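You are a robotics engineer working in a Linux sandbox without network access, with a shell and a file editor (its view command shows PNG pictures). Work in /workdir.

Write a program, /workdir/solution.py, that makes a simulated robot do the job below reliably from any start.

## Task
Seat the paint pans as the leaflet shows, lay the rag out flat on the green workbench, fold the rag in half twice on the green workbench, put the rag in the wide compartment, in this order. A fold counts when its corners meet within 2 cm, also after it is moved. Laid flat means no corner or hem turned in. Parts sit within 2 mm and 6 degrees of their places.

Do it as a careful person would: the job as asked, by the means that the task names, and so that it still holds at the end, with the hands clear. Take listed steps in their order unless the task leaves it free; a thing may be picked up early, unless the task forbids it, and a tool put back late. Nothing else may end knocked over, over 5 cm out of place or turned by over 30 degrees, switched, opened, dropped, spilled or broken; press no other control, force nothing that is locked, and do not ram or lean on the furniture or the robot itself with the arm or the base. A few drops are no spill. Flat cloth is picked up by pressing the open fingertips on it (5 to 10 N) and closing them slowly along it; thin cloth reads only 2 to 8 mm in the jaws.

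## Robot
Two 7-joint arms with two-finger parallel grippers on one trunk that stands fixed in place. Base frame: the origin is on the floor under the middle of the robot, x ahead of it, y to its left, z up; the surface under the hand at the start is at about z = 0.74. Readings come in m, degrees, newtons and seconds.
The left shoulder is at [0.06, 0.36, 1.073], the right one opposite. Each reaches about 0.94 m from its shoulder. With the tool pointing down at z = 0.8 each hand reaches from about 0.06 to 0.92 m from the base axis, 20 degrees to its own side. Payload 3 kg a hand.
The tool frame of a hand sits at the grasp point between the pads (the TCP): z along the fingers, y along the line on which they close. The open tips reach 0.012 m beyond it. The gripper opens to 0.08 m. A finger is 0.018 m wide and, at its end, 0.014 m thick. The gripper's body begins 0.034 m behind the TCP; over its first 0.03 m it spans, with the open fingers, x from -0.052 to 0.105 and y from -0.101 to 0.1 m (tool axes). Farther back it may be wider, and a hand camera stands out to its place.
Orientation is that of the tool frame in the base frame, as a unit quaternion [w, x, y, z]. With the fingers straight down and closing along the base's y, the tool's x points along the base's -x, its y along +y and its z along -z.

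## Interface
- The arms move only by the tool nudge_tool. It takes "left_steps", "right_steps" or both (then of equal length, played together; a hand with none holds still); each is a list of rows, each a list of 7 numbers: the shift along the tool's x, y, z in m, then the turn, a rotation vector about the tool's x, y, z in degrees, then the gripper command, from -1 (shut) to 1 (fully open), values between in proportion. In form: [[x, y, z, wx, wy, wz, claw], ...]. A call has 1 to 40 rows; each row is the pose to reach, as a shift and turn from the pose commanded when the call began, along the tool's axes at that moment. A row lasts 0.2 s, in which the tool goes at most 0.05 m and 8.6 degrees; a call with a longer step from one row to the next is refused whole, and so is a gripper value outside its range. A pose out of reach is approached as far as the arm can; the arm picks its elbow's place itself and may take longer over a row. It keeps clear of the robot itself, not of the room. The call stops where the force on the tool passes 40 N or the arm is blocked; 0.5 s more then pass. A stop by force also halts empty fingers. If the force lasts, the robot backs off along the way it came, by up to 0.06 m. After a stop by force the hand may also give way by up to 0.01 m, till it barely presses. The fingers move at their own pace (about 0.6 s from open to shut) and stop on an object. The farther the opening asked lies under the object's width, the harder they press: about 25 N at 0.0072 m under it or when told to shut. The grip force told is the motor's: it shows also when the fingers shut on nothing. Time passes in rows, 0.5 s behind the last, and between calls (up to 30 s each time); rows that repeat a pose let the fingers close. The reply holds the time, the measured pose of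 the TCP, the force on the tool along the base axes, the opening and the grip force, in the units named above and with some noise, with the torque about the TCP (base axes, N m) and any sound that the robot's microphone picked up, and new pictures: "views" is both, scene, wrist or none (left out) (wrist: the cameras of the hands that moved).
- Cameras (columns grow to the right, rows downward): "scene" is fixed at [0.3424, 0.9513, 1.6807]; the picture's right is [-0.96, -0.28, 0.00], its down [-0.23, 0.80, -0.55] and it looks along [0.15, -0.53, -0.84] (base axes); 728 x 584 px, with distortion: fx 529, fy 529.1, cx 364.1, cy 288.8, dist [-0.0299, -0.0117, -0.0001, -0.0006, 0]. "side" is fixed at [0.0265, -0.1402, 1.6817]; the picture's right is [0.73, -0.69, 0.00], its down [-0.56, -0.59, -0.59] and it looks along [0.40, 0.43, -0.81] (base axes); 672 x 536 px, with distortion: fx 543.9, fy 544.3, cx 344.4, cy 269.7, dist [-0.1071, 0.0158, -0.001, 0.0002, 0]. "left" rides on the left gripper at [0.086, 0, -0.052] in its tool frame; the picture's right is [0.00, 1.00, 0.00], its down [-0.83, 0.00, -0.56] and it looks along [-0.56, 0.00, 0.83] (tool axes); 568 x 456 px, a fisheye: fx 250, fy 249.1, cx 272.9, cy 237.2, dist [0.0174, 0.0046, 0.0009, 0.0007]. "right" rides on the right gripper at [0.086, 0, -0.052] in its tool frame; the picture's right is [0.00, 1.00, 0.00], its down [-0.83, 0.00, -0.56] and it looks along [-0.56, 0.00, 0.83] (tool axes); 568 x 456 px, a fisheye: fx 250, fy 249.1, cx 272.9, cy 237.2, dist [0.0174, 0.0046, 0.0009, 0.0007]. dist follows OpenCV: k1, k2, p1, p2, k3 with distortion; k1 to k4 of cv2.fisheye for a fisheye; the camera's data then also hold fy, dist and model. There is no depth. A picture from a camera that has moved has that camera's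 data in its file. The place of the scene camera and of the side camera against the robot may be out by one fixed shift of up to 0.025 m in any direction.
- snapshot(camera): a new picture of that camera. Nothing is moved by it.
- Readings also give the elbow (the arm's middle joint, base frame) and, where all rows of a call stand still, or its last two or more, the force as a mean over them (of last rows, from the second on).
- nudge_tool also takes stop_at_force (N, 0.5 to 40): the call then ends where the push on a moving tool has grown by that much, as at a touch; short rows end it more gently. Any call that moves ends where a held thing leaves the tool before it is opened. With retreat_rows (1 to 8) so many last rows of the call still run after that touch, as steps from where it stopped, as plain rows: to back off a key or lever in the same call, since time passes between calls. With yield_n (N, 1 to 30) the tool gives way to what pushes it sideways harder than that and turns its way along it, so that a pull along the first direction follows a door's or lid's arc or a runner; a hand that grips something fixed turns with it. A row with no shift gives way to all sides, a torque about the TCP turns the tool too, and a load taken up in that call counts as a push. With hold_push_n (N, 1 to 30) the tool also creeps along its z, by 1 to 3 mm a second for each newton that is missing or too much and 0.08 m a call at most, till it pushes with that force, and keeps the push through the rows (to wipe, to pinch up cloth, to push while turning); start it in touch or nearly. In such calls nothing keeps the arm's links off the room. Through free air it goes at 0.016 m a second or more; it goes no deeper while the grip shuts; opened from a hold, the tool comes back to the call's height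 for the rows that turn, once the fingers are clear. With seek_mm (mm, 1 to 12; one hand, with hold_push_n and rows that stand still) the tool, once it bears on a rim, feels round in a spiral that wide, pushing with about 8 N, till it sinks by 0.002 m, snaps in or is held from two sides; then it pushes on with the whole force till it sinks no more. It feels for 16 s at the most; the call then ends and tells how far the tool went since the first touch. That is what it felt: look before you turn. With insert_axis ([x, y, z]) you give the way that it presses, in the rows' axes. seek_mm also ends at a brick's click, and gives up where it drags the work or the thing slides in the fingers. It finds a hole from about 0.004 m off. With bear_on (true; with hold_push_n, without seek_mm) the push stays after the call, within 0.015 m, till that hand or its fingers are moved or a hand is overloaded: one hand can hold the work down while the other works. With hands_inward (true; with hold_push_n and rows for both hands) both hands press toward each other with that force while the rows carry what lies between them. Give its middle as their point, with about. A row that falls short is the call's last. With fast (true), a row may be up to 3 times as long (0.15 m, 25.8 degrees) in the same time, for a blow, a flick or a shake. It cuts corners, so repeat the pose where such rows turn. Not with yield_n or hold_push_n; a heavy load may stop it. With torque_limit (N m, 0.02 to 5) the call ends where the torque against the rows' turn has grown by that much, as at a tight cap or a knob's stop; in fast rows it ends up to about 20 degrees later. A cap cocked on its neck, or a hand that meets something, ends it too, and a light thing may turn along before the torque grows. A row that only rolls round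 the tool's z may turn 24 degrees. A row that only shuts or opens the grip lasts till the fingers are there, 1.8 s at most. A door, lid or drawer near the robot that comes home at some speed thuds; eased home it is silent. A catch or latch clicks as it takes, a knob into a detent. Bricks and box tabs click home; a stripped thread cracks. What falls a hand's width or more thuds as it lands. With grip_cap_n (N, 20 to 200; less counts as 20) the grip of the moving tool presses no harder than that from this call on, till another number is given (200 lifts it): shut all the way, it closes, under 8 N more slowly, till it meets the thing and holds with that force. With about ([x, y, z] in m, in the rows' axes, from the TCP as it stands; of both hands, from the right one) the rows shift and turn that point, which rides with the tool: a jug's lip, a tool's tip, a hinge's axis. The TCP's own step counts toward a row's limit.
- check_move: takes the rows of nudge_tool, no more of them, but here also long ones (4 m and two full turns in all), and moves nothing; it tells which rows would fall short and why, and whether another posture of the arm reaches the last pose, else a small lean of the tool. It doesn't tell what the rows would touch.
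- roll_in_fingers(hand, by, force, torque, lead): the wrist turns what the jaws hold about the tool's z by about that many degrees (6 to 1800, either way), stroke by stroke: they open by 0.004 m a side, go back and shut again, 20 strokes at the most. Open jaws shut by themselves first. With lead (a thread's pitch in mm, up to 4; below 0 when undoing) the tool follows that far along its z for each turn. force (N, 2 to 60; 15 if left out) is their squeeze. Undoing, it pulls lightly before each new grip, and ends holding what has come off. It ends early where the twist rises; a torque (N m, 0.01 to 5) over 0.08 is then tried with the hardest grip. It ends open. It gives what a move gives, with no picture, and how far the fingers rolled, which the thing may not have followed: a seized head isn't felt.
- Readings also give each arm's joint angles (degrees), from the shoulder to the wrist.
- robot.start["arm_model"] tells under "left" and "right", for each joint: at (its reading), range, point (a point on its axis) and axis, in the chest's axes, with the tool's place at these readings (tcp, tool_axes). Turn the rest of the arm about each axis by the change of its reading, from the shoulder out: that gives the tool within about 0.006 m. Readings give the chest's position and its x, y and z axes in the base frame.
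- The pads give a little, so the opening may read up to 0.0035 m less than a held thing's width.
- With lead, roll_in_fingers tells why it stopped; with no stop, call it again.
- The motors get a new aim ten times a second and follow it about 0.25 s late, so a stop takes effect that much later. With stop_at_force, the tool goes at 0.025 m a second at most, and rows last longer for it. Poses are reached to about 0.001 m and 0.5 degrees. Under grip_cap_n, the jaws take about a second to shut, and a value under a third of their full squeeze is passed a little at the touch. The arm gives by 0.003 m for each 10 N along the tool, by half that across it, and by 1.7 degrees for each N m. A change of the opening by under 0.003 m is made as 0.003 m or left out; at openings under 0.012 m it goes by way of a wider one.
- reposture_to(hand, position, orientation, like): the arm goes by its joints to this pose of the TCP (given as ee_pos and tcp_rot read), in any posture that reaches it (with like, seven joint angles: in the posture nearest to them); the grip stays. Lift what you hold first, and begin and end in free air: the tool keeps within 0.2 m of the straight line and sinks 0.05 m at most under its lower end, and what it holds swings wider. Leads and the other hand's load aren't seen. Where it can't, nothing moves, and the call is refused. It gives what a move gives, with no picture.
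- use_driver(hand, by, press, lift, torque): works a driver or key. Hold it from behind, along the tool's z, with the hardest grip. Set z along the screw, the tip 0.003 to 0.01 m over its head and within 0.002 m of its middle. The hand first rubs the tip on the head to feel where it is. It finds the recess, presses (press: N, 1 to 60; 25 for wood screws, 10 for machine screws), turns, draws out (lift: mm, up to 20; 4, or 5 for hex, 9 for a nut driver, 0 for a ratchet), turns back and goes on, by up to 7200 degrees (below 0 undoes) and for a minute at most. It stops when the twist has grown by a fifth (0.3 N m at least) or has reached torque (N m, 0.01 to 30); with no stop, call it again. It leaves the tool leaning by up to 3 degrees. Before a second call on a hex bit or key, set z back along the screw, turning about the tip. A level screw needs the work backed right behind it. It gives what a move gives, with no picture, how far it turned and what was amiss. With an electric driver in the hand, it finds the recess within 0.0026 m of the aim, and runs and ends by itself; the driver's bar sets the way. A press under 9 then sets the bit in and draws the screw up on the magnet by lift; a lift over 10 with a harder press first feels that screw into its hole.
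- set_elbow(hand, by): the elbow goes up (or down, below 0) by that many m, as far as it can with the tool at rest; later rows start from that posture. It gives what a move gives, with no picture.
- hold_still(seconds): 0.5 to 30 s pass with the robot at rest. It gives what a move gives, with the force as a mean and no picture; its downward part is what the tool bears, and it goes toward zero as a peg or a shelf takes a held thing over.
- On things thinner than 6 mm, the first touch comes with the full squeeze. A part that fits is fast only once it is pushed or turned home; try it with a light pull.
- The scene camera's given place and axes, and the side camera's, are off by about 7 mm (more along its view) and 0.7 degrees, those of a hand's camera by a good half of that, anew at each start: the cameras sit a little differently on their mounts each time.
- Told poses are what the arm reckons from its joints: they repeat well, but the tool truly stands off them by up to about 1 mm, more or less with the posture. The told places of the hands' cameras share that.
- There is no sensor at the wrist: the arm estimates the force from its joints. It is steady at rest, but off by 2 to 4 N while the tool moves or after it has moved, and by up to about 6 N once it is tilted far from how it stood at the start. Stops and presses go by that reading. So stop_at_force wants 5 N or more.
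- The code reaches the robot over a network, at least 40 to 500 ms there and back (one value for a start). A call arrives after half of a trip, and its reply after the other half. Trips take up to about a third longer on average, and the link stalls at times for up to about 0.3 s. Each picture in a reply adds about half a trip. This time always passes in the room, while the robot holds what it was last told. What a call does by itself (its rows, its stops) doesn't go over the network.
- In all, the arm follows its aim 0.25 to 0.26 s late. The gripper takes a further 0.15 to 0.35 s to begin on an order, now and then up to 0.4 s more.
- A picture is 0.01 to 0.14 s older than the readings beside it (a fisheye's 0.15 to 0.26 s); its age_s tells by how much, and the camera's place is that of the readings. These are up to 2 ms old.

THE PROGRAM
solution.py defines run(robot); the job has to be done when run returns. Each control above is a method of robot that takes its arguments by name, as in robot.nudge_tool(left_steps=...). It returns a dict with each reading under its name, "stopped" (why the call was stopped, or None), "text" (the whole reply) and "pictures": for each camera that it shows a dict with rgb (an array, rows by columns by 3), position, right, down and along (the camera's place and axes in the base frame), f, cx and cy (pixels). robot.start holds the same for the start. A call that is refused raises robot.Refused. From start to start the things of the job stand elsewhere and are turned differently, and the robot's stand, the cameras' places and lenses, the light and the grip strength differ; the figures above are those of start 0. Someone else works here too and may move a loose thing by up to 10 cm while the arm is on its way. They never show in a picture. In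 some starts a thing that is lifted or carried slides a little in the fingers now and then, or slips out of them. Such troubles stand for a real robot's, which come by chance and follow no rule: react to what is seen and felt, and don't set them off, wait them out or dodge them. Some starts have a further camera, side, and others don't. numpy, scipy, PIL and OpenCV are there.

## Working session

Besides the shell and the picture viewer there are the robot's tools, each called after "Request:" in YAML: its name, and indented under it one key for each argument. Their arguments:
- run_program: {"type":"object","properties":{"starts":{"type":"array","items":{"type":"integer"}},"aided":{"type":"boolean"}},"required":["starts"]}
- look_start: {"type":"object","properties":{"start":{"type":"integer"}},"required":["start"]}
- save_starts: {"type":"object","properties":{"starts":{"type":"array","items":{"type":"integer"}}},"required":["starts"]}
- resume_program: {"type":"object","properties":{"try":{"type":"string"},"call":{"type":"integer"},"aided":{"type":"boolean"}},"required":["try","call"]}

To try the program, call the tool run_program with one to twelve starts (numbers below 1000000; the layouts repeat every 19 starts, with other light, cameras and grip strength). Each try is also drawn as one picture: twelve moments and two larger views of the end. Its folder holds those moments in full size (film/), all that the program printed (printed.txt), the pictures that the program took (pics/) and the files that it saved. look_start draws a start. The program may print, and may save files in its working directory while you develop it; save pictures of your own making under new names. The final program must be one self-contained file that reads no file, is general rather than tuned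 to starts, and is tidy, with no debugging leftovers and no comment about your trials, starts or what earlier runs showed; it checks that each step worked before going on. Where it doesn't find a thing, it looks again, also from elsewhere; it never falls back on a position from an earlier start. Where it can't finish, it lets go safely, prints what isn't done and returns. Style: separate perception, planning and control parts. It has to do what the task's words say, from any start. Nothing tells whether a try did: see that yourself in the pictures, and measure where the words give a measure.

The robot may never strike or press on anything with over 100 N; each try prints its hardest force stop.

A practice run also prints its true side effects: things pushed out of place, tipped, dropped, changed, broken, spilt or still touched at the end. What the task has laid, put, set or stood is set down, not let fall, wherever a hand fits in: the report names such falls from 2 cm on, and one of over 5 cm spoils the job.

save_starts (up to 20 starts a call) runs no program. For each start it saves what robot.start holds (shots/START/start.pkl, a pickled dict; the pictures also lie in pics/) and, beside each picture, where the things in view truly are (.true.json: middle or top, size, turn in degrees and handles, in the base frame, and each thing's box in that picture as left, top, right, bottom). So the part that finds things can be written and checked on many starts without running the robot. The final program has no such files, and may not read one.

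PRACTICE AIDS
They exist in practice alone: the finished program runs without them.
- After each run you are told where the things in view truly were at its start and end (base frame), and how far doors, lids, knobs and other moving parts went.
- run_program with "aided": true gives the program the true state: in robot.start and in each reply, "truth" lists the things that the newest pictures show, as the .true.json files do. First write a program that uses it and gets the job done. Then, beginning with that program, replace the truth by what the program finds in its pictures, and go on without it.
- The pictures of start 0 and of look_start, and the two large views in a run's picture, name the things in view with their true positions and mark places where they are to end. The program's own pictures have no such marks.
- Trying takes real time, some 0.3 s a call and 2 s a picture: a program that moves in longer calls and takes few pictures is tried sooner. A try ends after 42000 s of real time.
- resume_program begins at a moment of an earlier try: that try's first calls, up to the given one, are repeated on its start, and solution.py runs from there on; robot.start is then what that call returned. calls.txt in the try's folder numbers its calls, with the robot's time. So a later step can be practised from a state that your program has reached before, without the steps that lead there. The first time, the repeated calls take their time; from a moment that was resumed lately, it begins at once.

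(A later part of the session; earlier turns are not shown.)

View /workdir/v/a.png

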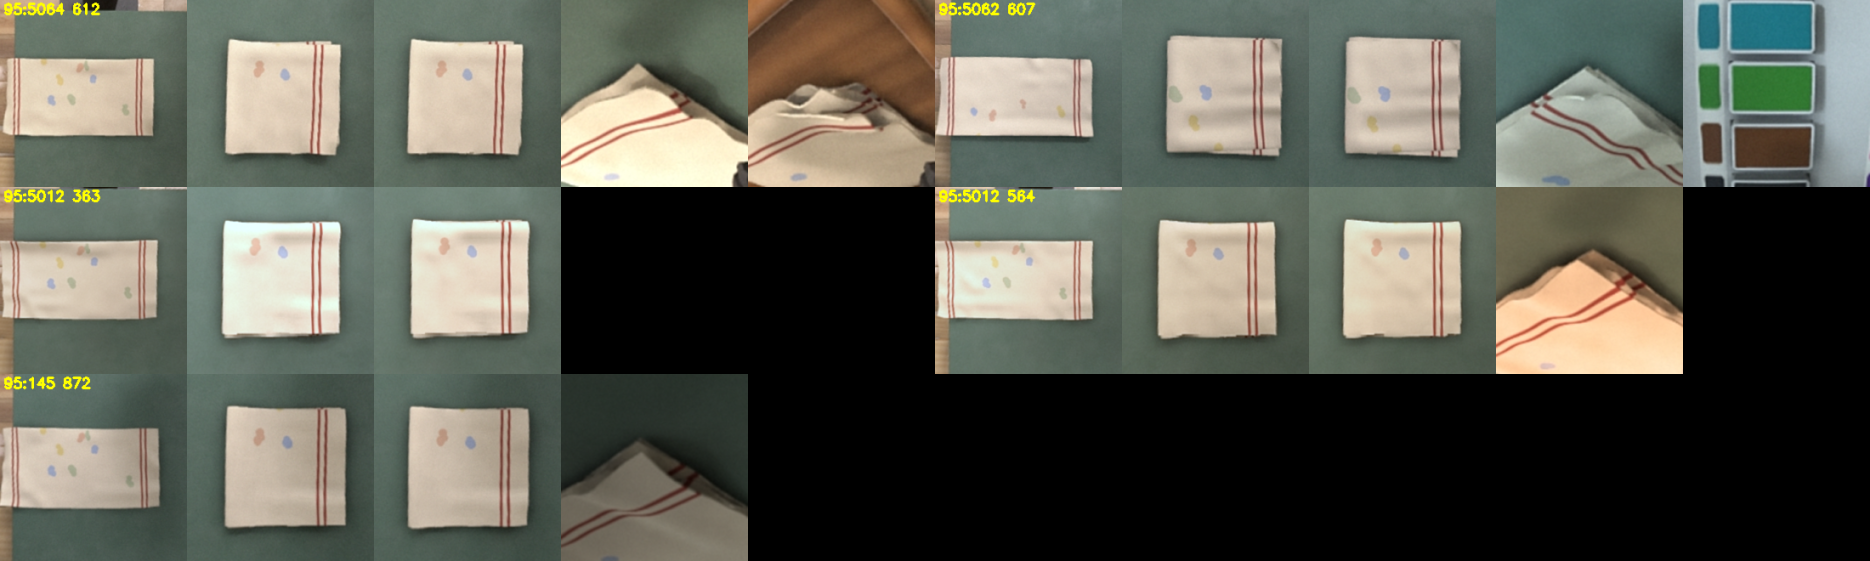

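```bash
cd /workdir; ls; wc -l src/*
```

```text
build.sh
closeups.py
corners.py
crop.py
dev
go.sh
last.py
lefts.py
looks.py
montage.py
pics
rawlooks.py
res.sh
runs
shots
show.py
solution.py
src
start0
v
    57 src/a_head.py
   125 src/b_geometry.py
   103 src/c_view.py
   272 src/d_paint.py
   234 src/e_rag.py
    77 src/f_tips.py
   183 src/g_plan_paint.py
   290 src/h_plan_rag.py
   188 src/i_plan_fold.py
   131 src/k_arms.py
   351 src/m_pans.py
   225 src/n_rag.py
   241 src/o_rag_work.py
    43 src/z_job.py
  2520 total
```

```bash
cd /workdir; cat src/d_paint.py; cat src/m_pans.py; cat /tmp/t17.py
```

```text
# ======================================================================================
# Perception: the tray and the pans
# ======================================================================================

BLOOM = 0.17  # pixels by which a pale area spreads into a dark one


def patch_colour(view, frame, half):
    spots = np.array([[a * half[0], b * half[1], 0.0] for a, b in product(np.linspace(-0.6, 0.6, 5), repeat=2)])
    return np.median(view.colours(frame.to_base(spots)), axis=0)


def trace_rectangle(view, frame, half, reach, counts):
    """Finds where a coloured rectangle meets its pale border, within reach of where it is expected.

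    Gives a row for each edge point: its pixel, its outward normal, and metres per pixel there.
    """
    inside = patch_colour(view, frame, half)
    weights = np.array([0.3, 0.59, 0.11])
    if inside @ weights > 110:
        weights = np.clip(inside.max() + 10 - inside, 1, None)
        weights = weights / weights.sum()
    offsets = np.linspace(-reach, reach, 61)
    step = offsets[1] - offsets[0]
    found = []
    for axis, side in product((0, 1), (1, -1)):
        normal, along = side * np.eye(3)[axis], np.eye(3)[1 - axis]
        feet = half[axis] * normal + np.linspace(-1, 1, counts[axis])[:, None] * (half[1 - axis] - 0.003) * along
        lines = feet[:, None] + offsets[:, None] * normal
        shade = np.mean([view.colours(frame.to_base(lines + s * along)) for s in (-0.0007, 0, 0.0007)], 0) @ weights
        ends = view.project(frame.to_base(lines[len(lines) // 2, [0, -1]]))
        scale = 2 * reach / max(length(ends[1] - ends[0]), 1.0)
        slope = ndimage.gaussian_filter1d(shade, 0.7 * scale / step, order=1, mode="nearest") * scale / step
        for foot, values, rise, seen in zip(feet, shade, slope, view.shows(frame.to_base(feet))):
            peaks = np.flatnonzero((rise[1:-1] > rise[:-2]) & (rise[1:-1] >= rise[2:])
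                                   & (rise[1:-1] > max(5.0, 0.5 * rise.max()))) + 1
            if not seen or not len(peaks):
                continue
            contrast = values - inside @ weights
            if abs(contrast[:peaks[0]]).min() < 30 and contrast[peaks[0]:].max() > 28:
                before, peak, after = rise[peaks[0] - 1:peaks[0] + 2]
                offset = offsets[peaks[0]] + step * (before - after) / (2 * (before - 2 * peak + after))
                edge = foot + (offset + BLOOM * scale) * normal
                found.append([*view.project(frame.to_base(edge)), *normal[:2], scale])
    return np.array(found).reshape(-1, 5)


def edge_errors(view, edges, frame, half, middles=0.0):
    """How many pixels the edge points lie outside rectangles with these middles in the frame."""
    local = (view.on_plane(edges[:, :2], frame) - middles)[:, :2]
    return ((local * edges[:, 2:4]).sum(1) - abs(edges[:, 2:4]) @ half) / edges[:, 4]


def find_tray(view, z, near=None):
    """Looks for the pattern of wells and swatches, near a frame if one is given. Gives the tray's rough frame, or None."""
    grid = Grid(view.camera.origin, 0.42, z, 0.002) if near is None else Grid(near.to_base([0.03, 0, 0]), 0.168, z, 0.002)
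    points = grid.points()
    pale = cv2.GaussianBlur(view.colours(points).min(-1) * view.shows(points), (0, 0), 1.0)
    stamp = Grid((0.0, 0.0), 0.14, 0.0, grid.step)
    middle = at_height((TRAY_LOW + TRAY_HIGH) / 2, 0.0)
    best_score, best = 0.55 if near is None else 0.35, None
    for yaw in range(-180, 180, 5) if near is None else [near.yaw]:
        local = (stamp.points() @ turned(UP * yaw) + middle)[..., None, :2]
        dark = ((abs(local - WELLS[:, :2]) < WELL_HALF).all(-1) | (abs(local - SWATCHES[:, :2]) < SWATCH_HALF).all(-1))
        mask = ((local[..., 0, :] > TRAY_LOW) & (local[..., 0, :] < TRAY_HIGH)).all(-1)
        pattern = cv2.GaussianBlur((~dark.any(-1)).astype(np.float32), (0, 0), 1.0)
        scores = cv2.matchTemplate(pale, pattern, cv2.TM_CCOEFF_NORMED, mask=mask.astype(np.float32))
        scores[~(abs(scores) <= 1.0)] = 0.0
        cell = np.array(np.unravel_index(scores.argmax(), scores.shape))
        if scores.max() > best_score:
            best_score = scores.max()
            best = Frame.level(grid.place(cell + stamp.cell((0.0, 0.0))), yaw).moved(-middle)
    return best


def trace_swatches(view, tray, reach):
    """The edge points of all swatches, and for each the middle of its swatch."""
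    edges = [trace_rectangle(view, tray.moved(middle), SWATCH_HALF, reach, (5, 3)) for middle in SWATCHES]
    return view, np.concatenate(edges), np.repeat(SWATCHES, [len(e) for e in edges], axis=0)


def fit_traces(traces, tray, tolerance, calibrate=False):
    """Fits the tray's frame to traced swatches. Gives it, and how many points of each trace agree with it.

    With calibrate, the error of the camera's mount is fitted along with it.
    """
    mount = traces[0][0].mount

    def placed(change):
        return tray.moved(change[:3], UP * change[3])

    def errors(change):
        if calibrate:
            mount.error = change[4:]
        return [edge_errors(view, edges, placed(change), SWATCH_HALF, middles) for view, edges, middles in traces]

    scales = np.array([0.001] * 3 + [0.3] + ([0.001] * 3 + [0.3] * 3 if calibrate else []))
    start = np.concatenate([np.zeros(4), mount.error if calibrate else []])
    change = least_squares(lambda change: np.concatenate([*errors(change), change / scales / 20]), start,
                           x_scale=scales, loss="cauchy", f_scale=tolerance).x
    return placed(change), [np.sum(abs(part) < 0.8) for part in errors(change)]


def fit_tray(view, tray, reaches=(0.005, 0.003, 0.0015)):
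    """Refines the tray's frame in one view. Gives None where the swatches don't bear it out."""
    for reach in reaches:
        tray, (agreeing,) = fit_traces([trace_swatches(view, tray, reach)], tray, 300 * reach)
    return tray if agreeing >= 50 else None


def refind_tray(view, last):
    """The tray's frame, where it last was or else wherever the view shows it. None unless both rows of swatches are seen."""
    for rough in filter(None, (last, find_tray(view, last.origin[2]))):
        tray = fit_tray(view, rough, (0.006, 0.005, 0.003, 0.003))
        rows = np.sign(trace_swatches(view, tray, 0.003)[2][:, 0]) if tray else np.zeros(0)
        if min(np.sum(rows > 0), np.sum(rows < 0)) >= 25:
            return tray
    return None


def calibrate_on_tray(views, tray):
    """Fits the camera's mount and the tray's frame to views from all round. Gives None unless they all agree."""
    traces = []
    for view in views:
        rough = find_tray(view, tray.origin[2], tray)
        own = rough and fit_tray(view, rough, (0.005, 0.003))
        if own:
            traces.append(trace_swatches(view, own, 0.003))
    if len(traces) < len(views) - 1:
        return None
    tray, _ = fit_traces(traces, tray, 20.0, calibrate=True)
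    for tolerance in (0.9, 0.45):
        tray, agreeing = fit_traces([trace_swatches(view, tray, 0.003) for view in views], tray, tolerance, calibrate=True)
    return tray if min(agreeing) >= 90 else None


def colour_distance(seen, swatch):
    """How unlike a swatch a colour is, allowing for other brightness and for white glare."""
    seen, swatch = (np.clip(seen, 1, None) / 255) ** 2.2, (np.clip(swatch, 1, None) / 255) ** 2.2
    gains, glares = np.meshgrid(np.linspace(-0.7, 0.9, 17), np.linspace(-0.1, 0.7, 33))
    model = np.exp(gains)[..., None] * swatch + (glares * abs(glares))[..., None]
    misfit = np.linalg.norm(np.clip(model, 0, None) ** (1 / 2.2) - seen ** (1 / 2.2), axis=-1) * 255
    return float(np.sqrt(misfit ** 2 + (18 * gains) ** 2 + (35 * glares) ** 2).min())


class Palette:
    """The colours of the swatches, and that of the wooden floor that shows in an empty well."""

    def __init__(self, views, tray):
        colours = np.array([[patch_colour(view, tray.moved(middle), SWATCH_HALF) for view in views] for middle in SWATCHES])
        odd = np.linalg.norm(colours - np.median(colours, axis=1, keepdims=True), axis=-1) > 45
        self.swatches = colours[np.arange(len(colours)), (colours.min(-1) + 255 * odd).argmin(1)]
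        self.wood = np.median([patch_colour(view, tray.moved(at_height(well, FLOOR_LEVEL)), 0.8 * PAINT_HALF)
                               for view in views for well in WELLS], axis=0)

    def distance(self, colour, well):
        return colour_distance(colour, self.swatches[well])

    def is_wood(self, colour):
        likest = min(self.swatches, key=lambda swatch: colour_distance(colour, swatch))
        return (colour_distance(colour, self.wood) < 14
                and length(unit(colour) - unit(self.wood)) < length(unit(colour) - unit(likest)))


@dataclass(frozen=True)
class Sighting:
    """A pan as one picture shows it."""
    frame: Frame
    colour: np.ndarray
    distance: float


def fit_pan(view, frame, reaches=(0.005, 0.003, 0.0015, 0.0015), half=PAINT_HALF):
    """Fits the frame of a pan's top to the edges of its paint. Gives None where there is none."""
    freedom = np.array([0.02, 0.02, 0.01, 25, 25, 20])
    change = np.zeros(6)

    def errors(trial):
        return edge_errors(view, edges, frame.moved(trial[:3], trial[3:]), half)

    for reach in reaches:
        edges = trace_rectangle(view, frame.moved(change[:3], change[3:]), half, reach, (9, 13))
        if len(edges) < 20:
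            return None
        change = least_squares(lambda trial: np.concatenate([errors(trial), 0.6 * trial / freedom]), change,
                               x_scale=freedom, loss="cauchy", f_scale=300 * reach).x
    _, counts = np.unique(edges[abs(errors(change)) < 0.7, 2:4], axis=0, return_counts=True)
    if len(counts) < 4 or counts.min() < 3 or counts.sum() < 28:
        return None
    return frame.moved(change[:3], change[3:])


def measure_sag(view, pan):
    """How far a pan that is held by its ends has slid down from this frame, by its nearest edge."""
    edges = trace_rectangle(view, pan, PAINT_HALF, 0.009, (1, 13))
    near = edges[edges[:, 3] * pan.to_local(view.camera.origin)[1] > 0]
    if len(near) < 6:
        return 0.0
    sags = np.arange(-0.002, 0.008, 0.0001)
    misfits = [abs(np.median(edge_errors(view, near, pan.moved(-UP * sag), PAINT_HALF))) for sag in sags]
    return float(sags[np.argmin(misfits)])


def even_rectangles(view, tray, middle, half, narrowest):
    """The frames of evenly coloured patches about a place that might be faces of pans."""
    grid = Grid(middle, half, tray.origin[2] + BOARD_LEVEL + PAN_SIZE[2], 0.0007)
    points = grid.points()
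    image = view.colours(points)
    offsets = view.camera.origin - points
    steep = view.shows(points) & (np.linalg.norm(offsets[..., :2], axis=-1) < 1.5 * offsets[..., 2])
    slope = np.max([ndimage.gaussian_gradient_magnitude(image[..., c], 1.2) for c in range(3)], axis=0)
    for limit in (7.0, 3.5):
        even = cv2.morphologyEx(((slope < limit) & steep).astype(np.uint8), cv2.MORPH_OPEN, np.ones((7, 7)))
        for outline in cv2.findContours(even, cv2.RETR_LIST, cv2.CHAIN_APPROX_SIMPLE)[0]:
            box = cv2.minAreaRect(outline[..., ::-1].astype(np.float32))
            short, long = np.sort(box[1]) * grid.step
            if narrowest < short < 0.031 and 0.026 < long < 0.052 and cv2.contourArea(outline) > 0.72 * np.prod(box[1]):
                yield Frame.level(grid.place(box[0]), box[2] + 90 * (box[1][1] > box[1][0]))


def spot_pans(view, tray, middle, half):
    """Finds the pans about a place: evenly coloured rectangles of their size in a pale border."""
    sightings = []
    for guess in even_rectangles(view, tray, middle, half, 0.011):
        if any(length((guess.origin - other.frame.origin)[:2]) < 0.018 for other in sightings):
            continue
        frame = fit_pan(view, guess)
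        if frame is not None and frame.tilt < 45 and -0.016 < frame.origin[2] - guess.origin[2] < 0.025:
            sightings.append(Sighting(frame, patch_colour(view, frame, PAINT_HALF), length(frame.origin - view.camera.origin)))
    return sightings


def spot_tipped_pans(view, tray, middle, half):
    """Finds pans that show a white face on top. Gives for each the frame of that face and the pan's size in it."""
    found, negative = [], view.negative()
    for guess in even_rectangles(view, tray, middle, half, 0.006):
        colour = patch_colour(view, guess, PAINT_HALF / 3)
        if colour.min() < max(90, 0.7 * colour.max()) or any(length((guess.origin - frame.origin)[:2]) < 0.02 for frame, _ in found):
            continue
        for size in (PAN_SIZE, PAN_SIZE[[0, 2, 1]]):
            ray = view.camera.origin - guess.origin
            frame = fit_pan(negative, guess.moved(guess.axes.T @ ray * (size[2] - PAN_SIZE[2]) / ray[2]), half=size[:2] / 2)
            if frame is not None and frame.tilt < 45 and -0.016 < frame.origin[2] - guess.origin[2] < 0.04:
                found.append((frame, size))
                break
    return found


def place_tipped_pan(views, tray, near):
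    """The top face and the size of a tipped pan, placed where the lines of sight to it meet. None unless two views show it."""
    seen = [(frame, size, unit(frame.origin - view.camera.origin)) for view in views
            for frame, size in spot_tipped_pans(view, tray, near, 0.06) if length((frame.origin - near)[:2]) < 0.025]
    if len(seen) < 2:
        return None
    weights = [np.eye(3) - 0.985 * np.outer(sight, sight) for _, _, sight in seen]
    middle = np.linalg.solve(sum(weights), sum(weight @ frame.origin for weight, (frame, _, _) in zip(weights, seen)))
    frame, size, _ = min(seen, key=lambda item: length(item[0].origin - middle))
    return Frame.level(middle, frame.yaw) if frame.tilt < 12 else replace(frame, origin=middle), size


def name_pans(sightings, palette, wells):
    """Pairs sightings with the swatches of these wells by colour. Gives the pans' frames by well."""
    nearest = []
    for sighting in sorted(sightings, key=lambda s: s.distance):
        if all(length((sighting.frame.origin - other.frame.origin)[:2]) > 0.02 for other in nearest):
            nearest.append(sighting)
    costs = np.array([[palette.distance(s.colour, well) for well in wells] for s in nearest])
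    costs = costs.reshape(len(nearest), len(wells))
    pairs = zip(*linear_sum_assignment(np.minimum(costs, 32)))
    return {wells[column]: nearest[row].frame for row, column in pairs if costs[row, column] < 30}


# ======================================================================================
# Control: seating the pans
# ======================================================================================

class PanWork:
    """Finds the tray and the pans, and seats each pan in the well behind the swatch of its colour."""

    LOOKOUTS = ((0.52, 0.48), (0.60, 0.55), (0.45, 0.35), (0.45, 0.70), (0.35, 0.55))
    # Looks over the paint set, ever farther afield: x and y on the tray, turn, pitch, distance.
< truncated lines 284-342 >
...    return self.arms.look(self.hand)

    def locate_tray(self):
        """Finds the tray, and calibrates the hand's camera on its swatches."""
        for x, y in self.LOOKOUTS * 2:
            lookout = Pose(np.array([x, y, BENCH_GUESS + 0.28]), 0.0, (3.0, 0.0), MAX_OPENING)
            self.arms.go(self.hand, self.arms.pose(self.hand).at(lookout.position[2] + 0.02), lookout, rest=3)
            views = [self.arms.look(self.hand)]
            rough = find_tray(views[0], BENCH_GUESS - BENCH_LEVEL)
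            self.tray = rough and fit_tray(views[0], rough, (0.005, 0.003))
            if self.tray is None:
                continue
            middle = self.tray.to_base([0.012, 0.0, 0.0])
            for turn, pitch in ((170, 12), (90, 18), (0, 26), (0, 0)):
                views.append(self.view_from(viewpoint(middle, self.well_yaw + turn, pitch, 0.175)))
            tray = calibrate_on_tray(views, self.tray)
            if tray is not None:
                self.tray, self.board, self.palette = tray, tray, Palette(views[1:], tray)
                return
        raise Unfinished("the tray of the paint set was not found")

    def track_tray(self, view):
        """Follows the box, which stands loose on its board. Tells whether this view bore it out."""
        tray = fit_tray(view, self.tray)
        if tray is not None:
            self.tray = tray
            return True
        for turn, distance in ((0, 0.19), (90, 0.22), (0, 0.3), (140, 0.3)) * 2:
            tray = refind_tray(self.view_from(viewpoint(self.tray.origin, self.well_yaw + turn, 18, distance, None)), self.tray)
            if tray is not None:
                self.tray = tray
                return False
        raise Unfinished("the tray of the paint set was lost from sight")

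    def sight_tray(self):
        """Looks where the tray stands now."""
        self.track_tray(self.view_from(viewpoint(self.tray.origin, self.well_yaw + 90, 18, 0.22)))
        return self.tray

    def sweep(self, spots):
        """Looks at these spots in turn, giving each view with its target."""
        for x, y, turn, pitch, distance in spots:
            target = self.tray.to_base([x, y, 0.0])
            yield self.view_from(viewpoint(target, self.well_yaw + 90 + turn, pitch, distance)), target

    def find_tipped(self):
        """Looks for a pan that lies on its side or upside down. Gives the frame of its top face and its size, or None."""
        near, middle, far = self.SWEEPS
        known = [seat_frame(self.tray, well).origin for well in self.seated]
        for view, target in self.sweep(middle + near + [(-0.1, y, -90, 28, 0.2) for y in (-0.04, 0.1, 0.24)] + far):
            for frame, _ in spot_tipped_pans(view, self.tray, target, 0.17):
                if any(length((frame.origin - place)[:2]) < 0.012 for place in known):
                    continue
                known.append(frame.origin)
                views = [self.view_from(viewpoint(frame.origin, self.well_yaw + turn, pitch, 0.16))
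                         for turn, pitch in ((0, 15), (0, 28), (90, 28), (90, 15), (170, 18))]
                tipped = place_tipped_pan(views, self.tray, frame.origin)
                if tipped is not None:
                    return tipped
        return None

    def survey(self, wanted=None):
        """Looks over the board for the loose pans, and farther afield while some are missing."""
        wanted = set(range(len(WELLS))) - self.seated if wanted is None else {wanted}
        sightings = []
        for spots in self.SWEEPS:
            for view, target in self.sweep(spots):
                sightings += spot_pans(view, self.tray, target, 0.17)
            self.pans = self.named(sightings)
            if wanted <= set(self.pans):
                return

    def named(self, sightings):
        """The frames of the loose pans among the sightings, by the index of their well."""
        seats = [seat_frame(self.tray, well).origin for well in self.seated]
        loose = [s for s in sightings if all(length(s.frame.origin - seat) > 0.006 for seat in seats)
                 and not (is_over_tray(s.frame, self.tray) and self.palette.is_wood(s.colour))]
        pans = name_pans(loose, self.palette, sorted(set(range(len(WELLS))) - self.seated))
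        return {well: settled(pan) for well, pan in pans.items()}

    def inspect_tray(self):
        """Checks all wells from above, and from close by those that leave a doubt."""
        seated = set()
        for x in (-0.016, 0.086):
            view = self.view_from(viewpoint(self.tray.to_base([x, 0.0, 0.0]), self.well_yaw, 26, 0.16))
            if self.track_tray(view):
                seated |= {well for well in range(len(WELLS)) if self.shows_seated(view, well)}
        self.seated = seated | {well for well in sorted(self.seated - seated) if self.inspect_well(well)}

    def inspect_well(self, well):
        """Tells whether the right pan sits in a well; notes where the pans about it lie if not."""
        for turn, pitch, distance in ((0, 18, 0.14), (90, 22, 0.16), (0, 28, 0.17)):
            seat = seat_frame(self.tray, well).origin
            view = self.view_from(viewpoint(seat, self.well_yaw + turn, pitch, distance, None))
            if not self.track_tray(view):
                continue
            if self.shows_seated(view, well):
                return True
            self.seated.discard(well)
            seen = self.named(spot_pans(view, self.tray, seat, 0.1))
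            self.pans.update(seen)
            if well in seen and seen[well].origin[2] > seat[2] + 0.002:
                break
        return False

    def shows_seated(self, view, well):
        pan = fit_pan(view, seat_frame(self.tray, well), (0.002, 0.0015, 0.0015))
        if pan is None or not is_seated(pan, self.tray, well):
            return False
        colour = patch_colour(view, pan, PAINT_HALF)
        return self.palette.distance(colour, well) < 32 and not self.palette.is_wood(colour)

    # Handling.

    def seat(self, well):
        for _ in range(7):
            if well not in self.pans:
                self.survey(well)
            if well not in self.pans:
                break
            index = self.choose_pan(well)
            grasp, held = self.pick(index)
            if held is None:
                continue
            if index != well or not grasp.direct:
                self.park(index, held)
            elif self.insert(well, held):
                self.seated.add(well)
                self.pans.pop(well, None)
                return

    def obstacles(self, but=None):
        others = [pan for k, pan in self.pans.items() if k != but] + [seat_frame(self.tray, k) for k in self.seated]
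        return set_blocks(self.tray, self.board) + [pan_block(pan) for pan in others]

    def grasp_for(self, index, barred=(), favoured=None):
        return plan_pan_grasp(self.pans[index], self.obstacles(index), self.arms.shoulders[self.hand], self.well_yaw + 70, barred, favoured)

    def choose_pan(self, well):
        """The pan for this well if there is room to take it, else a neighbour that is in its way."""
        distances = {k: length(pan.origin - self.pans[well].origin) for k, pan in self.pans.items()}
        for index in sorted(distances, key=distances.get):
            grasp = self.grasp_for(index) if distances[index] < 0.065 else None
            if grasp is not None and grasp.room > 0.0015:
                return index
        return well

    def approach(self, index):
        """Hovers over a pan and looks at it till the planned grasp is borne out. Gives it, or None."""
        arms, hand = self.arms, self.hand
        barred, looked_from = [], None
        for _ in range(6):
            grasp = self.grasp_for(index, barred, looked_from)
            if grasp is None:
                break
            hover = grasp.pose.backed(0.045)
            if looked_from is not None and arms.is_at(hand, hover, 0.015, 7):
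                return grasp
            if not self.travel(hover):
                barred.append(hover)
                continue
            seen = self.named(spot_pans(arms.look(hand), self.tray, self.pans[index].origin, 0.1))
            if index not in seen:
                above = viewpoint(self.pans[index].origin, self.well_yaw + 90, 25, 0.18)
                seen = self.named(spot_pans(self.view_from(above), self.tray, self.pans[index].origin, 0.15))
                self.travel(hover)
            if index not in seen:
                break
            self.pans.update(seen)
            looked_from = hover
        del self.pans[index]
        return None

    def pick(self, index):
        """Takes a pan. Gives the grasp and the pan's frame in the tool, which is None after a miss."""
        grasp = self.approach(index)
        return grasp, grasp and self.take(grasp, self.pans.pop(index))

    def take(self, grasp, pan):
        """Grips a pan from just over it and lifts it. Gives its frame in the tool, or None after a miss."""
        arms, hand = self.arms, self.hand
        arms.go(hand, grasp.pose.backed(0.03), grasp.pose.backed(0.015), rest=1)
        if arms.go(hand, grasp.pose, step=0.005, stop_at_force=9):
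            arms.grip([hand], 0.0)
            if abs(arms.width(hand) - grasp.width + 0.001) < 0.003:
                held = arms.pose(hand).frame.inverse().carrying(pan)
                arms.go(hand, grasp.pose.backed(0.03).opened(0.0), step=0.02)
                return replace(held, origin=held.origin * [1, 0, 1])
            arms.grip([hand], grasp.pose.opening)
        arms.go(hand, grasp.pose.backed(0.045), step=0.02)
        return None

    def turn_up(self):
        """Rolls a pan that has tipped over from face to face, always the same way, till its paint is on top."""
        arms, hand = self.arms, self.hand
        for _ in range(7):
            tipped = self.find_tipped()
            if tipped is None:
                return
            pan, size = tipped
            grasp = plan_pan_grasp(pan, self.obstacles(), arms.shoulders[hand], self.well_yaw + 70,
                                   favoured=rolling_start(pan, self.well_yaw), size=size)
            held = self.take(grasp, pan) if grasp and self.travel(grasp.pose.backed(0.045)) else None
            pose = held and plan_roll(held, size, self.tray, self.well_yaw)
            if pose and self.carry(pose.shifted(UP * 0.03)):
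                arms.go(hand, pose, step=0.005, stop_at_force=9)
                self.release()
            view, target = next(self.sweep(self.SWEEPS[1]))
            self.pans = self.named(spot_pans(view, self.tray, target, 0.17))
            if self.pans:
                return

    def carry(self, goal):
        """Brings the held pan to a pose. Tells whether it is still between the fingers."""
        self.travel(goal)
        if self.arms.width(self.hand) > 0.01:
            return True
        self.pans.clear()
        return False

    def release(self):
        arms, hand = self.arms, self.hand
        arms.grip([hand], max(arms.width(hand), 0.03) + 0.008)
        arms.go(hand, arms.pose(hand).backed(0.03), step=0.015)

    def let_go(self):
        """Sets a pan that is still held down in the wide compartment, and takes the hand clear."""
        pose = Pose(parking_frame(self.tray, self.pans.values()).origin, self.well_yaw)
        if self.arms.openings[self.hand] == 0 and self.carry(pose.shifted(UP * 0.04)):
            self.arms.go(self.hand, pose, step=0.004, stop_at_force=7)
        self.release()

    def park(self, index, held):
        """Sets a pan down in the wide compartment, where there is room to take it by its ends."""
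        goal = parking_frame(self.tray, self.pans.values())
        if abs(held.axes[1, 1]) > 0.7:
            goal = goal.moved(np.zeros(3), UP * 90)
        pose = parking_pose(held, goal, self.well_yaw)
        if self.carry(pose.shifted(UP * 0.03)):
            self.arms.go(self.hand, pose.shifted(UP * 0.008), step=0.02)
            self.arms.go(self.hand, pose, step=0.004, stop_at_force=7)
            self.pans[index] = goal
            self.release()

    def carry_over(self, well, held):
        return self.carry(carrying_pose(held, seat_frame(self.tray, well), self.well_yaw).shifted(UP * 0.04))

    def insert(self, well, held):
        """Lowers the held pan into its well, lets go, and tells whether it sits there."""
        arms, hand = self.arms, self.hand
        for attempt in range(4):
            if not self.carry_over(well, held):
                return False
            view = arms.look(hand)
            sag = measure_sag(view, arms.pose(hand).frame.carrying(held))
            if sag > 0.0012:
                held = held.moved(-UP * sag)
            aimed = self.track_tray(view) or attempt > 0 and self.carry_over(well, held)
            if aimed and self.lower_into(well, held, feel=attempt > 0):
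                break
        self.release()
        return self.inspect_well(well)

    def lower_into(self, well, held, feel):
        """Goes down as far as the fingers allow, feeling for the well if asked to. Tells whether the pan is in."""
        arms, hand = self.arms, self.hand
        pose = carrying_pose(held, seat_frame(self.tray, well), self.well_yaw)
        rim = pose.position[2] - FLOOR_LEVEL
        lowest = pose.position[2] + max(0.001, self.tray.origin[2] + self.FINGERTIP_GAP - fingertip_height(pose))
        inside = max(lowest + 0.0008, rim - 0.0022)
        arms.go(hand, pose.at(rim + 0.01), step=0.02, rest=1)
        for height in (0.005, 0.003, 0.002):
            arms.slide(hand, at_height(pose.position, rim + height), rest=1)
            if length((arms.pose(hand).position - pose.position)[:2]) < 0.0003:
                break
        arms.slide(hand, at_height(pose.position, lowest), step=0.003, stop_at_force=7)
        if not feel or arms.pose(hand).position[2] < inside:
            return arms.pose(hand).position[2] < inside
        arms.grip([hand], 0.0, hold_push_n=5, seek_mm=3)
        place = arms.pose(hand).position
        arms.slide(hand, at_height(place, max(lowest, place[2] + 0.001)))
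        return place[2] < inside
exec(open('/workdir/dev/lib.py').read())
fs,m,tray,P=calib('95:5016')
for f in fs[-5:]+fs[2:5]:
    v=View(loadpic(f),m); out=[]
    for sh in ((0,0),(.102,0),(0,.034),(0,-.068),(.02,.01),(-.035,0),(.006,.004)):
        t=refind_tray(v,tray.moved([*sh,0])); out.append(None if t is None else tuple(float(x) for x in np.round((t.origin-tray.origin)*1e3,1)))
    print(picno(f),out)
sh=np.array([.06,.36,1.073])
for T in ((.547,.4305),(.497,.38),(.497,.53),(.597,.48)):
  tray=Frame.level([*T,.7605],0); row=[]
  for turn in (0,90):
    pans=[]
    for k in range(5): pans.append(parking_frame(tray,pans).moved(np.zeros(3),UP*turn))
    for k,p in enumerate(pans):
        g=plan_pan_grasp(p,set_blocks(tray,tray)+[pan_block(q) for q in pans if q is not p],sh,-20); row.append('%d/%.0f'%(g.direct,g.room*1e3))
  print(T,row)
```

```bash
cd /workdir; sed -n 1,75p src/m_pans.py; cat src/z_job.py; cat src/a_head.py; cat dev/lib.py
```

```text
# ======================================================================================
# Control: seating the pans
# ======================================================================================

class PanWork:
    """Finds the tray and the pans, and seats each pan in the well behind the swatch of its colour."""

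    LOOKOUTS = ((0.52, 0.48), (0.60, 0.55), (0.45, 0.35), (0.45, 0.70), (0.35, 0.55))
    # Looks over the paint set, ever farther afield: x and y on the tray, turn, pitch, distance.
    SWEEPS = ([(-0.17, y, 0, 20, 0.2) for y in (-0.02, 0.12, 0.26)],
              [(0.02, y, 0, 15, 0.22) for y in (0.21, 0.0)] + [(-0.17, y, -60, 20, 0.24) for y in (0.05, 0.22)],
              [(x, y, 0, 20, 0.24) for y in (0.42, -0.2) for x in (-0.17, 0.02)])
    FINGERTIP_GAP = 0.0022

    def __init__(self, arms, hand):
        self.arms, self.hand = arms, hand
        self.tray = None
        self.board = None
        self.palette = None
        self.pans = {}
        self.seated = set()

    def run(self):
        self.locate_tray()
        self.survey()
        self.seat_all()

    def seat_all(self):
        """Seats pans till a look at the tray shows all of them in their places."""
        for _ in range(4):
            for well in range(len(WELLS)):
                if well not in self.seated:
                    self.seat(well)
            self.inspect_tray()
            if len(self.seated) == len(WELLS):
                return
            self.turn_up()
        raise Unfinished(f"{len(WELLS) - len(self.seated)} of the pans are not seated")

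    # Moving and looking.

    @property
    def well_yaw(self):
        """The yaw at which the hand closes along the wells."""
        return wrapped(self.tray.yaw - 90, -45, 180)

    def travel(self, goal):
        """Goes to a pose by way of a height that clears everything in the paint set."""
        arms, hand = self.arms, self.hand
        for attempt in range(2):
            now = arms.pose(hand)
            safe = self.tray.origin[2] + 0.042 + 0.0005 * max(length(now.lean), length(goal.lean))
            far = length((goal.position - now.position)[:2]) > 0.025 or abs(goal.yaw - now.yaw) > 15
            if attempt or far and arms.is_wound(hand):
                open_air = arms.shoulders[hand][:2] + 0.42 * unit((self.tray.origin - arms.shoulders[hand])[:2])
                arms.unwind(hand, Pose(at_height(open_air, safe + 0.1), float(np.clip(goal.yaw, -60, 60))))
                now, far = arms.pose(hand), True
            path = [now.at(max(now.position[2], safe)), goal.at(max(goal.position[2], safe))] if far else []
            arms.go(hand, *path, goal, rest=2)
            if "left the tool" in (arms.reading["stopped"] or ""):
                return False
            if arms.is_at(hand, goal):
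                return True
        return False

    def view_from(self, pose):
        self.travel(pose)
        return self.arms.look(self.hand)

    def locate_tray(self):
        """Finds the tray, and calibrates the hand's camera on its swatches."""
        for x, y in self.LOOKOUTS * 2:
            lookout = Pose(np.array([x, y, BENCH_GUESS + 0.28]), 0.0, (3.0, 0.0), MAX_OPENING)


# ======================================================================================
# The job
# ======================================================================================

def put_rag_away(rag, pans, rounds=20):
    """Lays the rag flat, folds it twice and stows it; begins again where one of these goes wrong."""
    rag.locate_bench()
    carried = None
    for rounds_left in reversed(range(rounds)):
        rag.last_round = not rounds_left
        try:
            if carried:
                rag.fetch(pans.sight_tray(), carried.hue)
                pans.seat_all()
                carried = None
            strip, way = rag.fold_once(*rag.lay_flat())
            pad, corner_heading = rag.fold_again(strip, way)
            tray = pans.sight_tray()
            rag.take_corners(pad, corner_heading)
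            carried = pad
            rag.stow(tray)
            return
        except Setback as setback:
            reason = str(setback)
            print(f"Setback: {reason}.")
            rag.let_go()
    raise Unfinished(reason)


def run(robot):
    arms = Arms(robot)
    pans, rag = PanWork(arms, "left"), None
    try:
        arms.go("right", Pose(arms.shoulders["right"] + [0.39, 0.16, -0.05], 0.0))
        pans.run()
        rag = RagWork(arms, pans.board)
        put_rag_away(rag, pans)
        print("The pans are seated, and the rag lies folded in the wide compartment.")
    except Exception as trouble:
        (rag or pans).let_go()
        print(f"Not done: {trouble}." + ("" if rag else " The rag has not been laid out, folded or stowed."))
"""Seats the paint pans, then lays out, folds and stows the rag.

Parts: geometry, perception, planning, control, and the job that ties them together.
Lengths are in metres, angles in degrees, and places in the base frame unless said otherwise.
"""
from copy import copy
from dataclasses import dataclass, replace
from itertools import cycle, permutations, product, takewhile

import cv2
import numpy as np
from scipy import ndimage
from scipy.optimize import least_squares, linear_sum_assignment
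from scipy.spatial.transform import Rotation

# The robot.
SIDES = {"left": 1, "right": -1}
BENCH_GUESS = 0.74
MAX_OPENING = 0.08
TIP_REACH = 0.012
WRIST_LENGTH = 0.207
FINGER_WIDTH = 0.018
FINGER_PROFILE = ((0.0, 0.014), (0.015, 0.014), (0.031, 0.026), (0.046, 0.026))  # height, thickness
BODY_SPANS = (((-0.052, 0.035), (-0.101, 0.101)), ((0.035, 0.105), (-0.045, 0.045)))  # x, y
CAMERA_PLACE = np.array([0.086, 0.0, -0.052])
CAMERA_AXIS = np.array([-0.563, 0.0, 0.826])

# A pan, in a frame on the middle of its top face with x along its length.
PAN_SIZE = np.array([0.046, 0.028, 0.014])
PAINT_HALF = np.array([0.02125, 0.0123])

# The paint set, in the frame of the tray: on its top face, amid the swatches, x toward the leaflet.
# Each well lies behind the swatch of its colour; they are listed in the leaflet's order.
SWATCH_HALF = np.array([0.0061, 0.0128])
SWATCHES = np.array([[x, 0.034 * k, 0.0] for x in (0.051, -0.051) for k in range(-2, 3)])
WELLS = SWATCHES + [0.0348, 0.0001, 0.0]
WELL_HALF = np.array([0.0236, 0.0146])
TRAY_LOW, TRAY_HIGH = np.array([-0.084, -0.089]), np.array([0.144, 0.089])
BENCH_LEVEL, BOARD_LEVEL, FLOOR_LEVEL, RIM_LEVEL = -0.0205, -0.0115, -0.0055, 0.0125
COMPARTMENT_MIDDLE = np.array([0.030, 0.2105, FLOOR_LEVEL])
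COMPARTMENT_HALF = np.array([0.113, 0.112])
BOARD = (np.array([-0.227, -0.1325, BENCH_LEVEL]), np.array([0.163, 0.3675, BOARD_LEVEL]))
BOX = (np.array([-0.0925, -0.0975, BOARD_LEVEL]), np.array([0.1525, 0.3325, RIM_LEVEL]))
LEAFLET = (np.array([0.205, -0.17, BENCH_LEVEL]), np.array([0.45, 0.39, 0.2]))
RAIL_WIDTH, RAIL_LEVEL, WALL = 0.012, 0.0005, 0.009

# The rag.
RAG_SIDE = 0.315
SQUEEZED_LAYER, PRESSED_LAYER, LOOSE_LAYER = 0.0011, 0.00125, 0.002


class Unfinished(Exception):
    """A step could not be done."""


class Setback(Exception):
    """The rag has come out of shape or out of the fingers, and has to be laid out anew."""
import glob,json,sys,types,cv2,numpy as np
src=''.join(open(f).read() for f in sorted(glob.glob('/workdir/src/*.py')))
exec(compile(src,'SRC','exec'),globals())
np.set_printoptions(suppress=True,precision=2,linewidth=160)
sys.path.insert(0,'/workdir')
from montage import montage
def loadpic(path):
    j=json.load(open(path[:-4]+'.json')); j['rgb']=cv2.imread(path)[...,::-1].copy(); return j
def rundir(k):
    k=str(k).split(':'); return sorted(glob.glob(f'/workdir/runs/{int(k[0]):03d}_start{k[1] if len(k)>1 else "*"}'))[0]
def runviews(d,cam='left',mount=None):
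    mount=mount or Mount(); out=[]
    for f in sorted(glob.glob(f'{rundir(d)}/pics/*_{cam}.png')):
        if '/000_' in f: continue
        v=View(loadpic(f),mount); v.name=f.split('/')[-1][:-4]; out.append(v)
    return out
def truth(s):
    T={}
    for f in glob.glob(f'/workdir/shots/{s%19}/pics/*.true.json'):
        for t in json.load(open(f))['things']: T[t['name']]=t
    return T
NAMES='purple pink red orange yellow black brown green teal blue'.split()
def bgr(im): return np.clip(im,0,255).astype(np.uint8)[...,::-1].copy()
def picfiles(k): return sorted(glob.glob(rundir(k)+'/pics/*_left.png'),key=lambda f:int(f.split('/')[-1].split('_')[0]))[1:]
def picno(f): return int(f.split('/')[-1].split('_')[0])
def calib(k):
    fs=picfiles(k); m=Mount(); V=[View(loadpic(f),m) for f in fs[:5]]
    r=find_tray(V[0],BENCH_GUESS-BENCH_LEVEL); tray=calibrate_on_tray(V,fit_tray(V[0],r,(0.005,0.003)))
    return fs,m,tray,tray and Palette(V[1:],tray)
```

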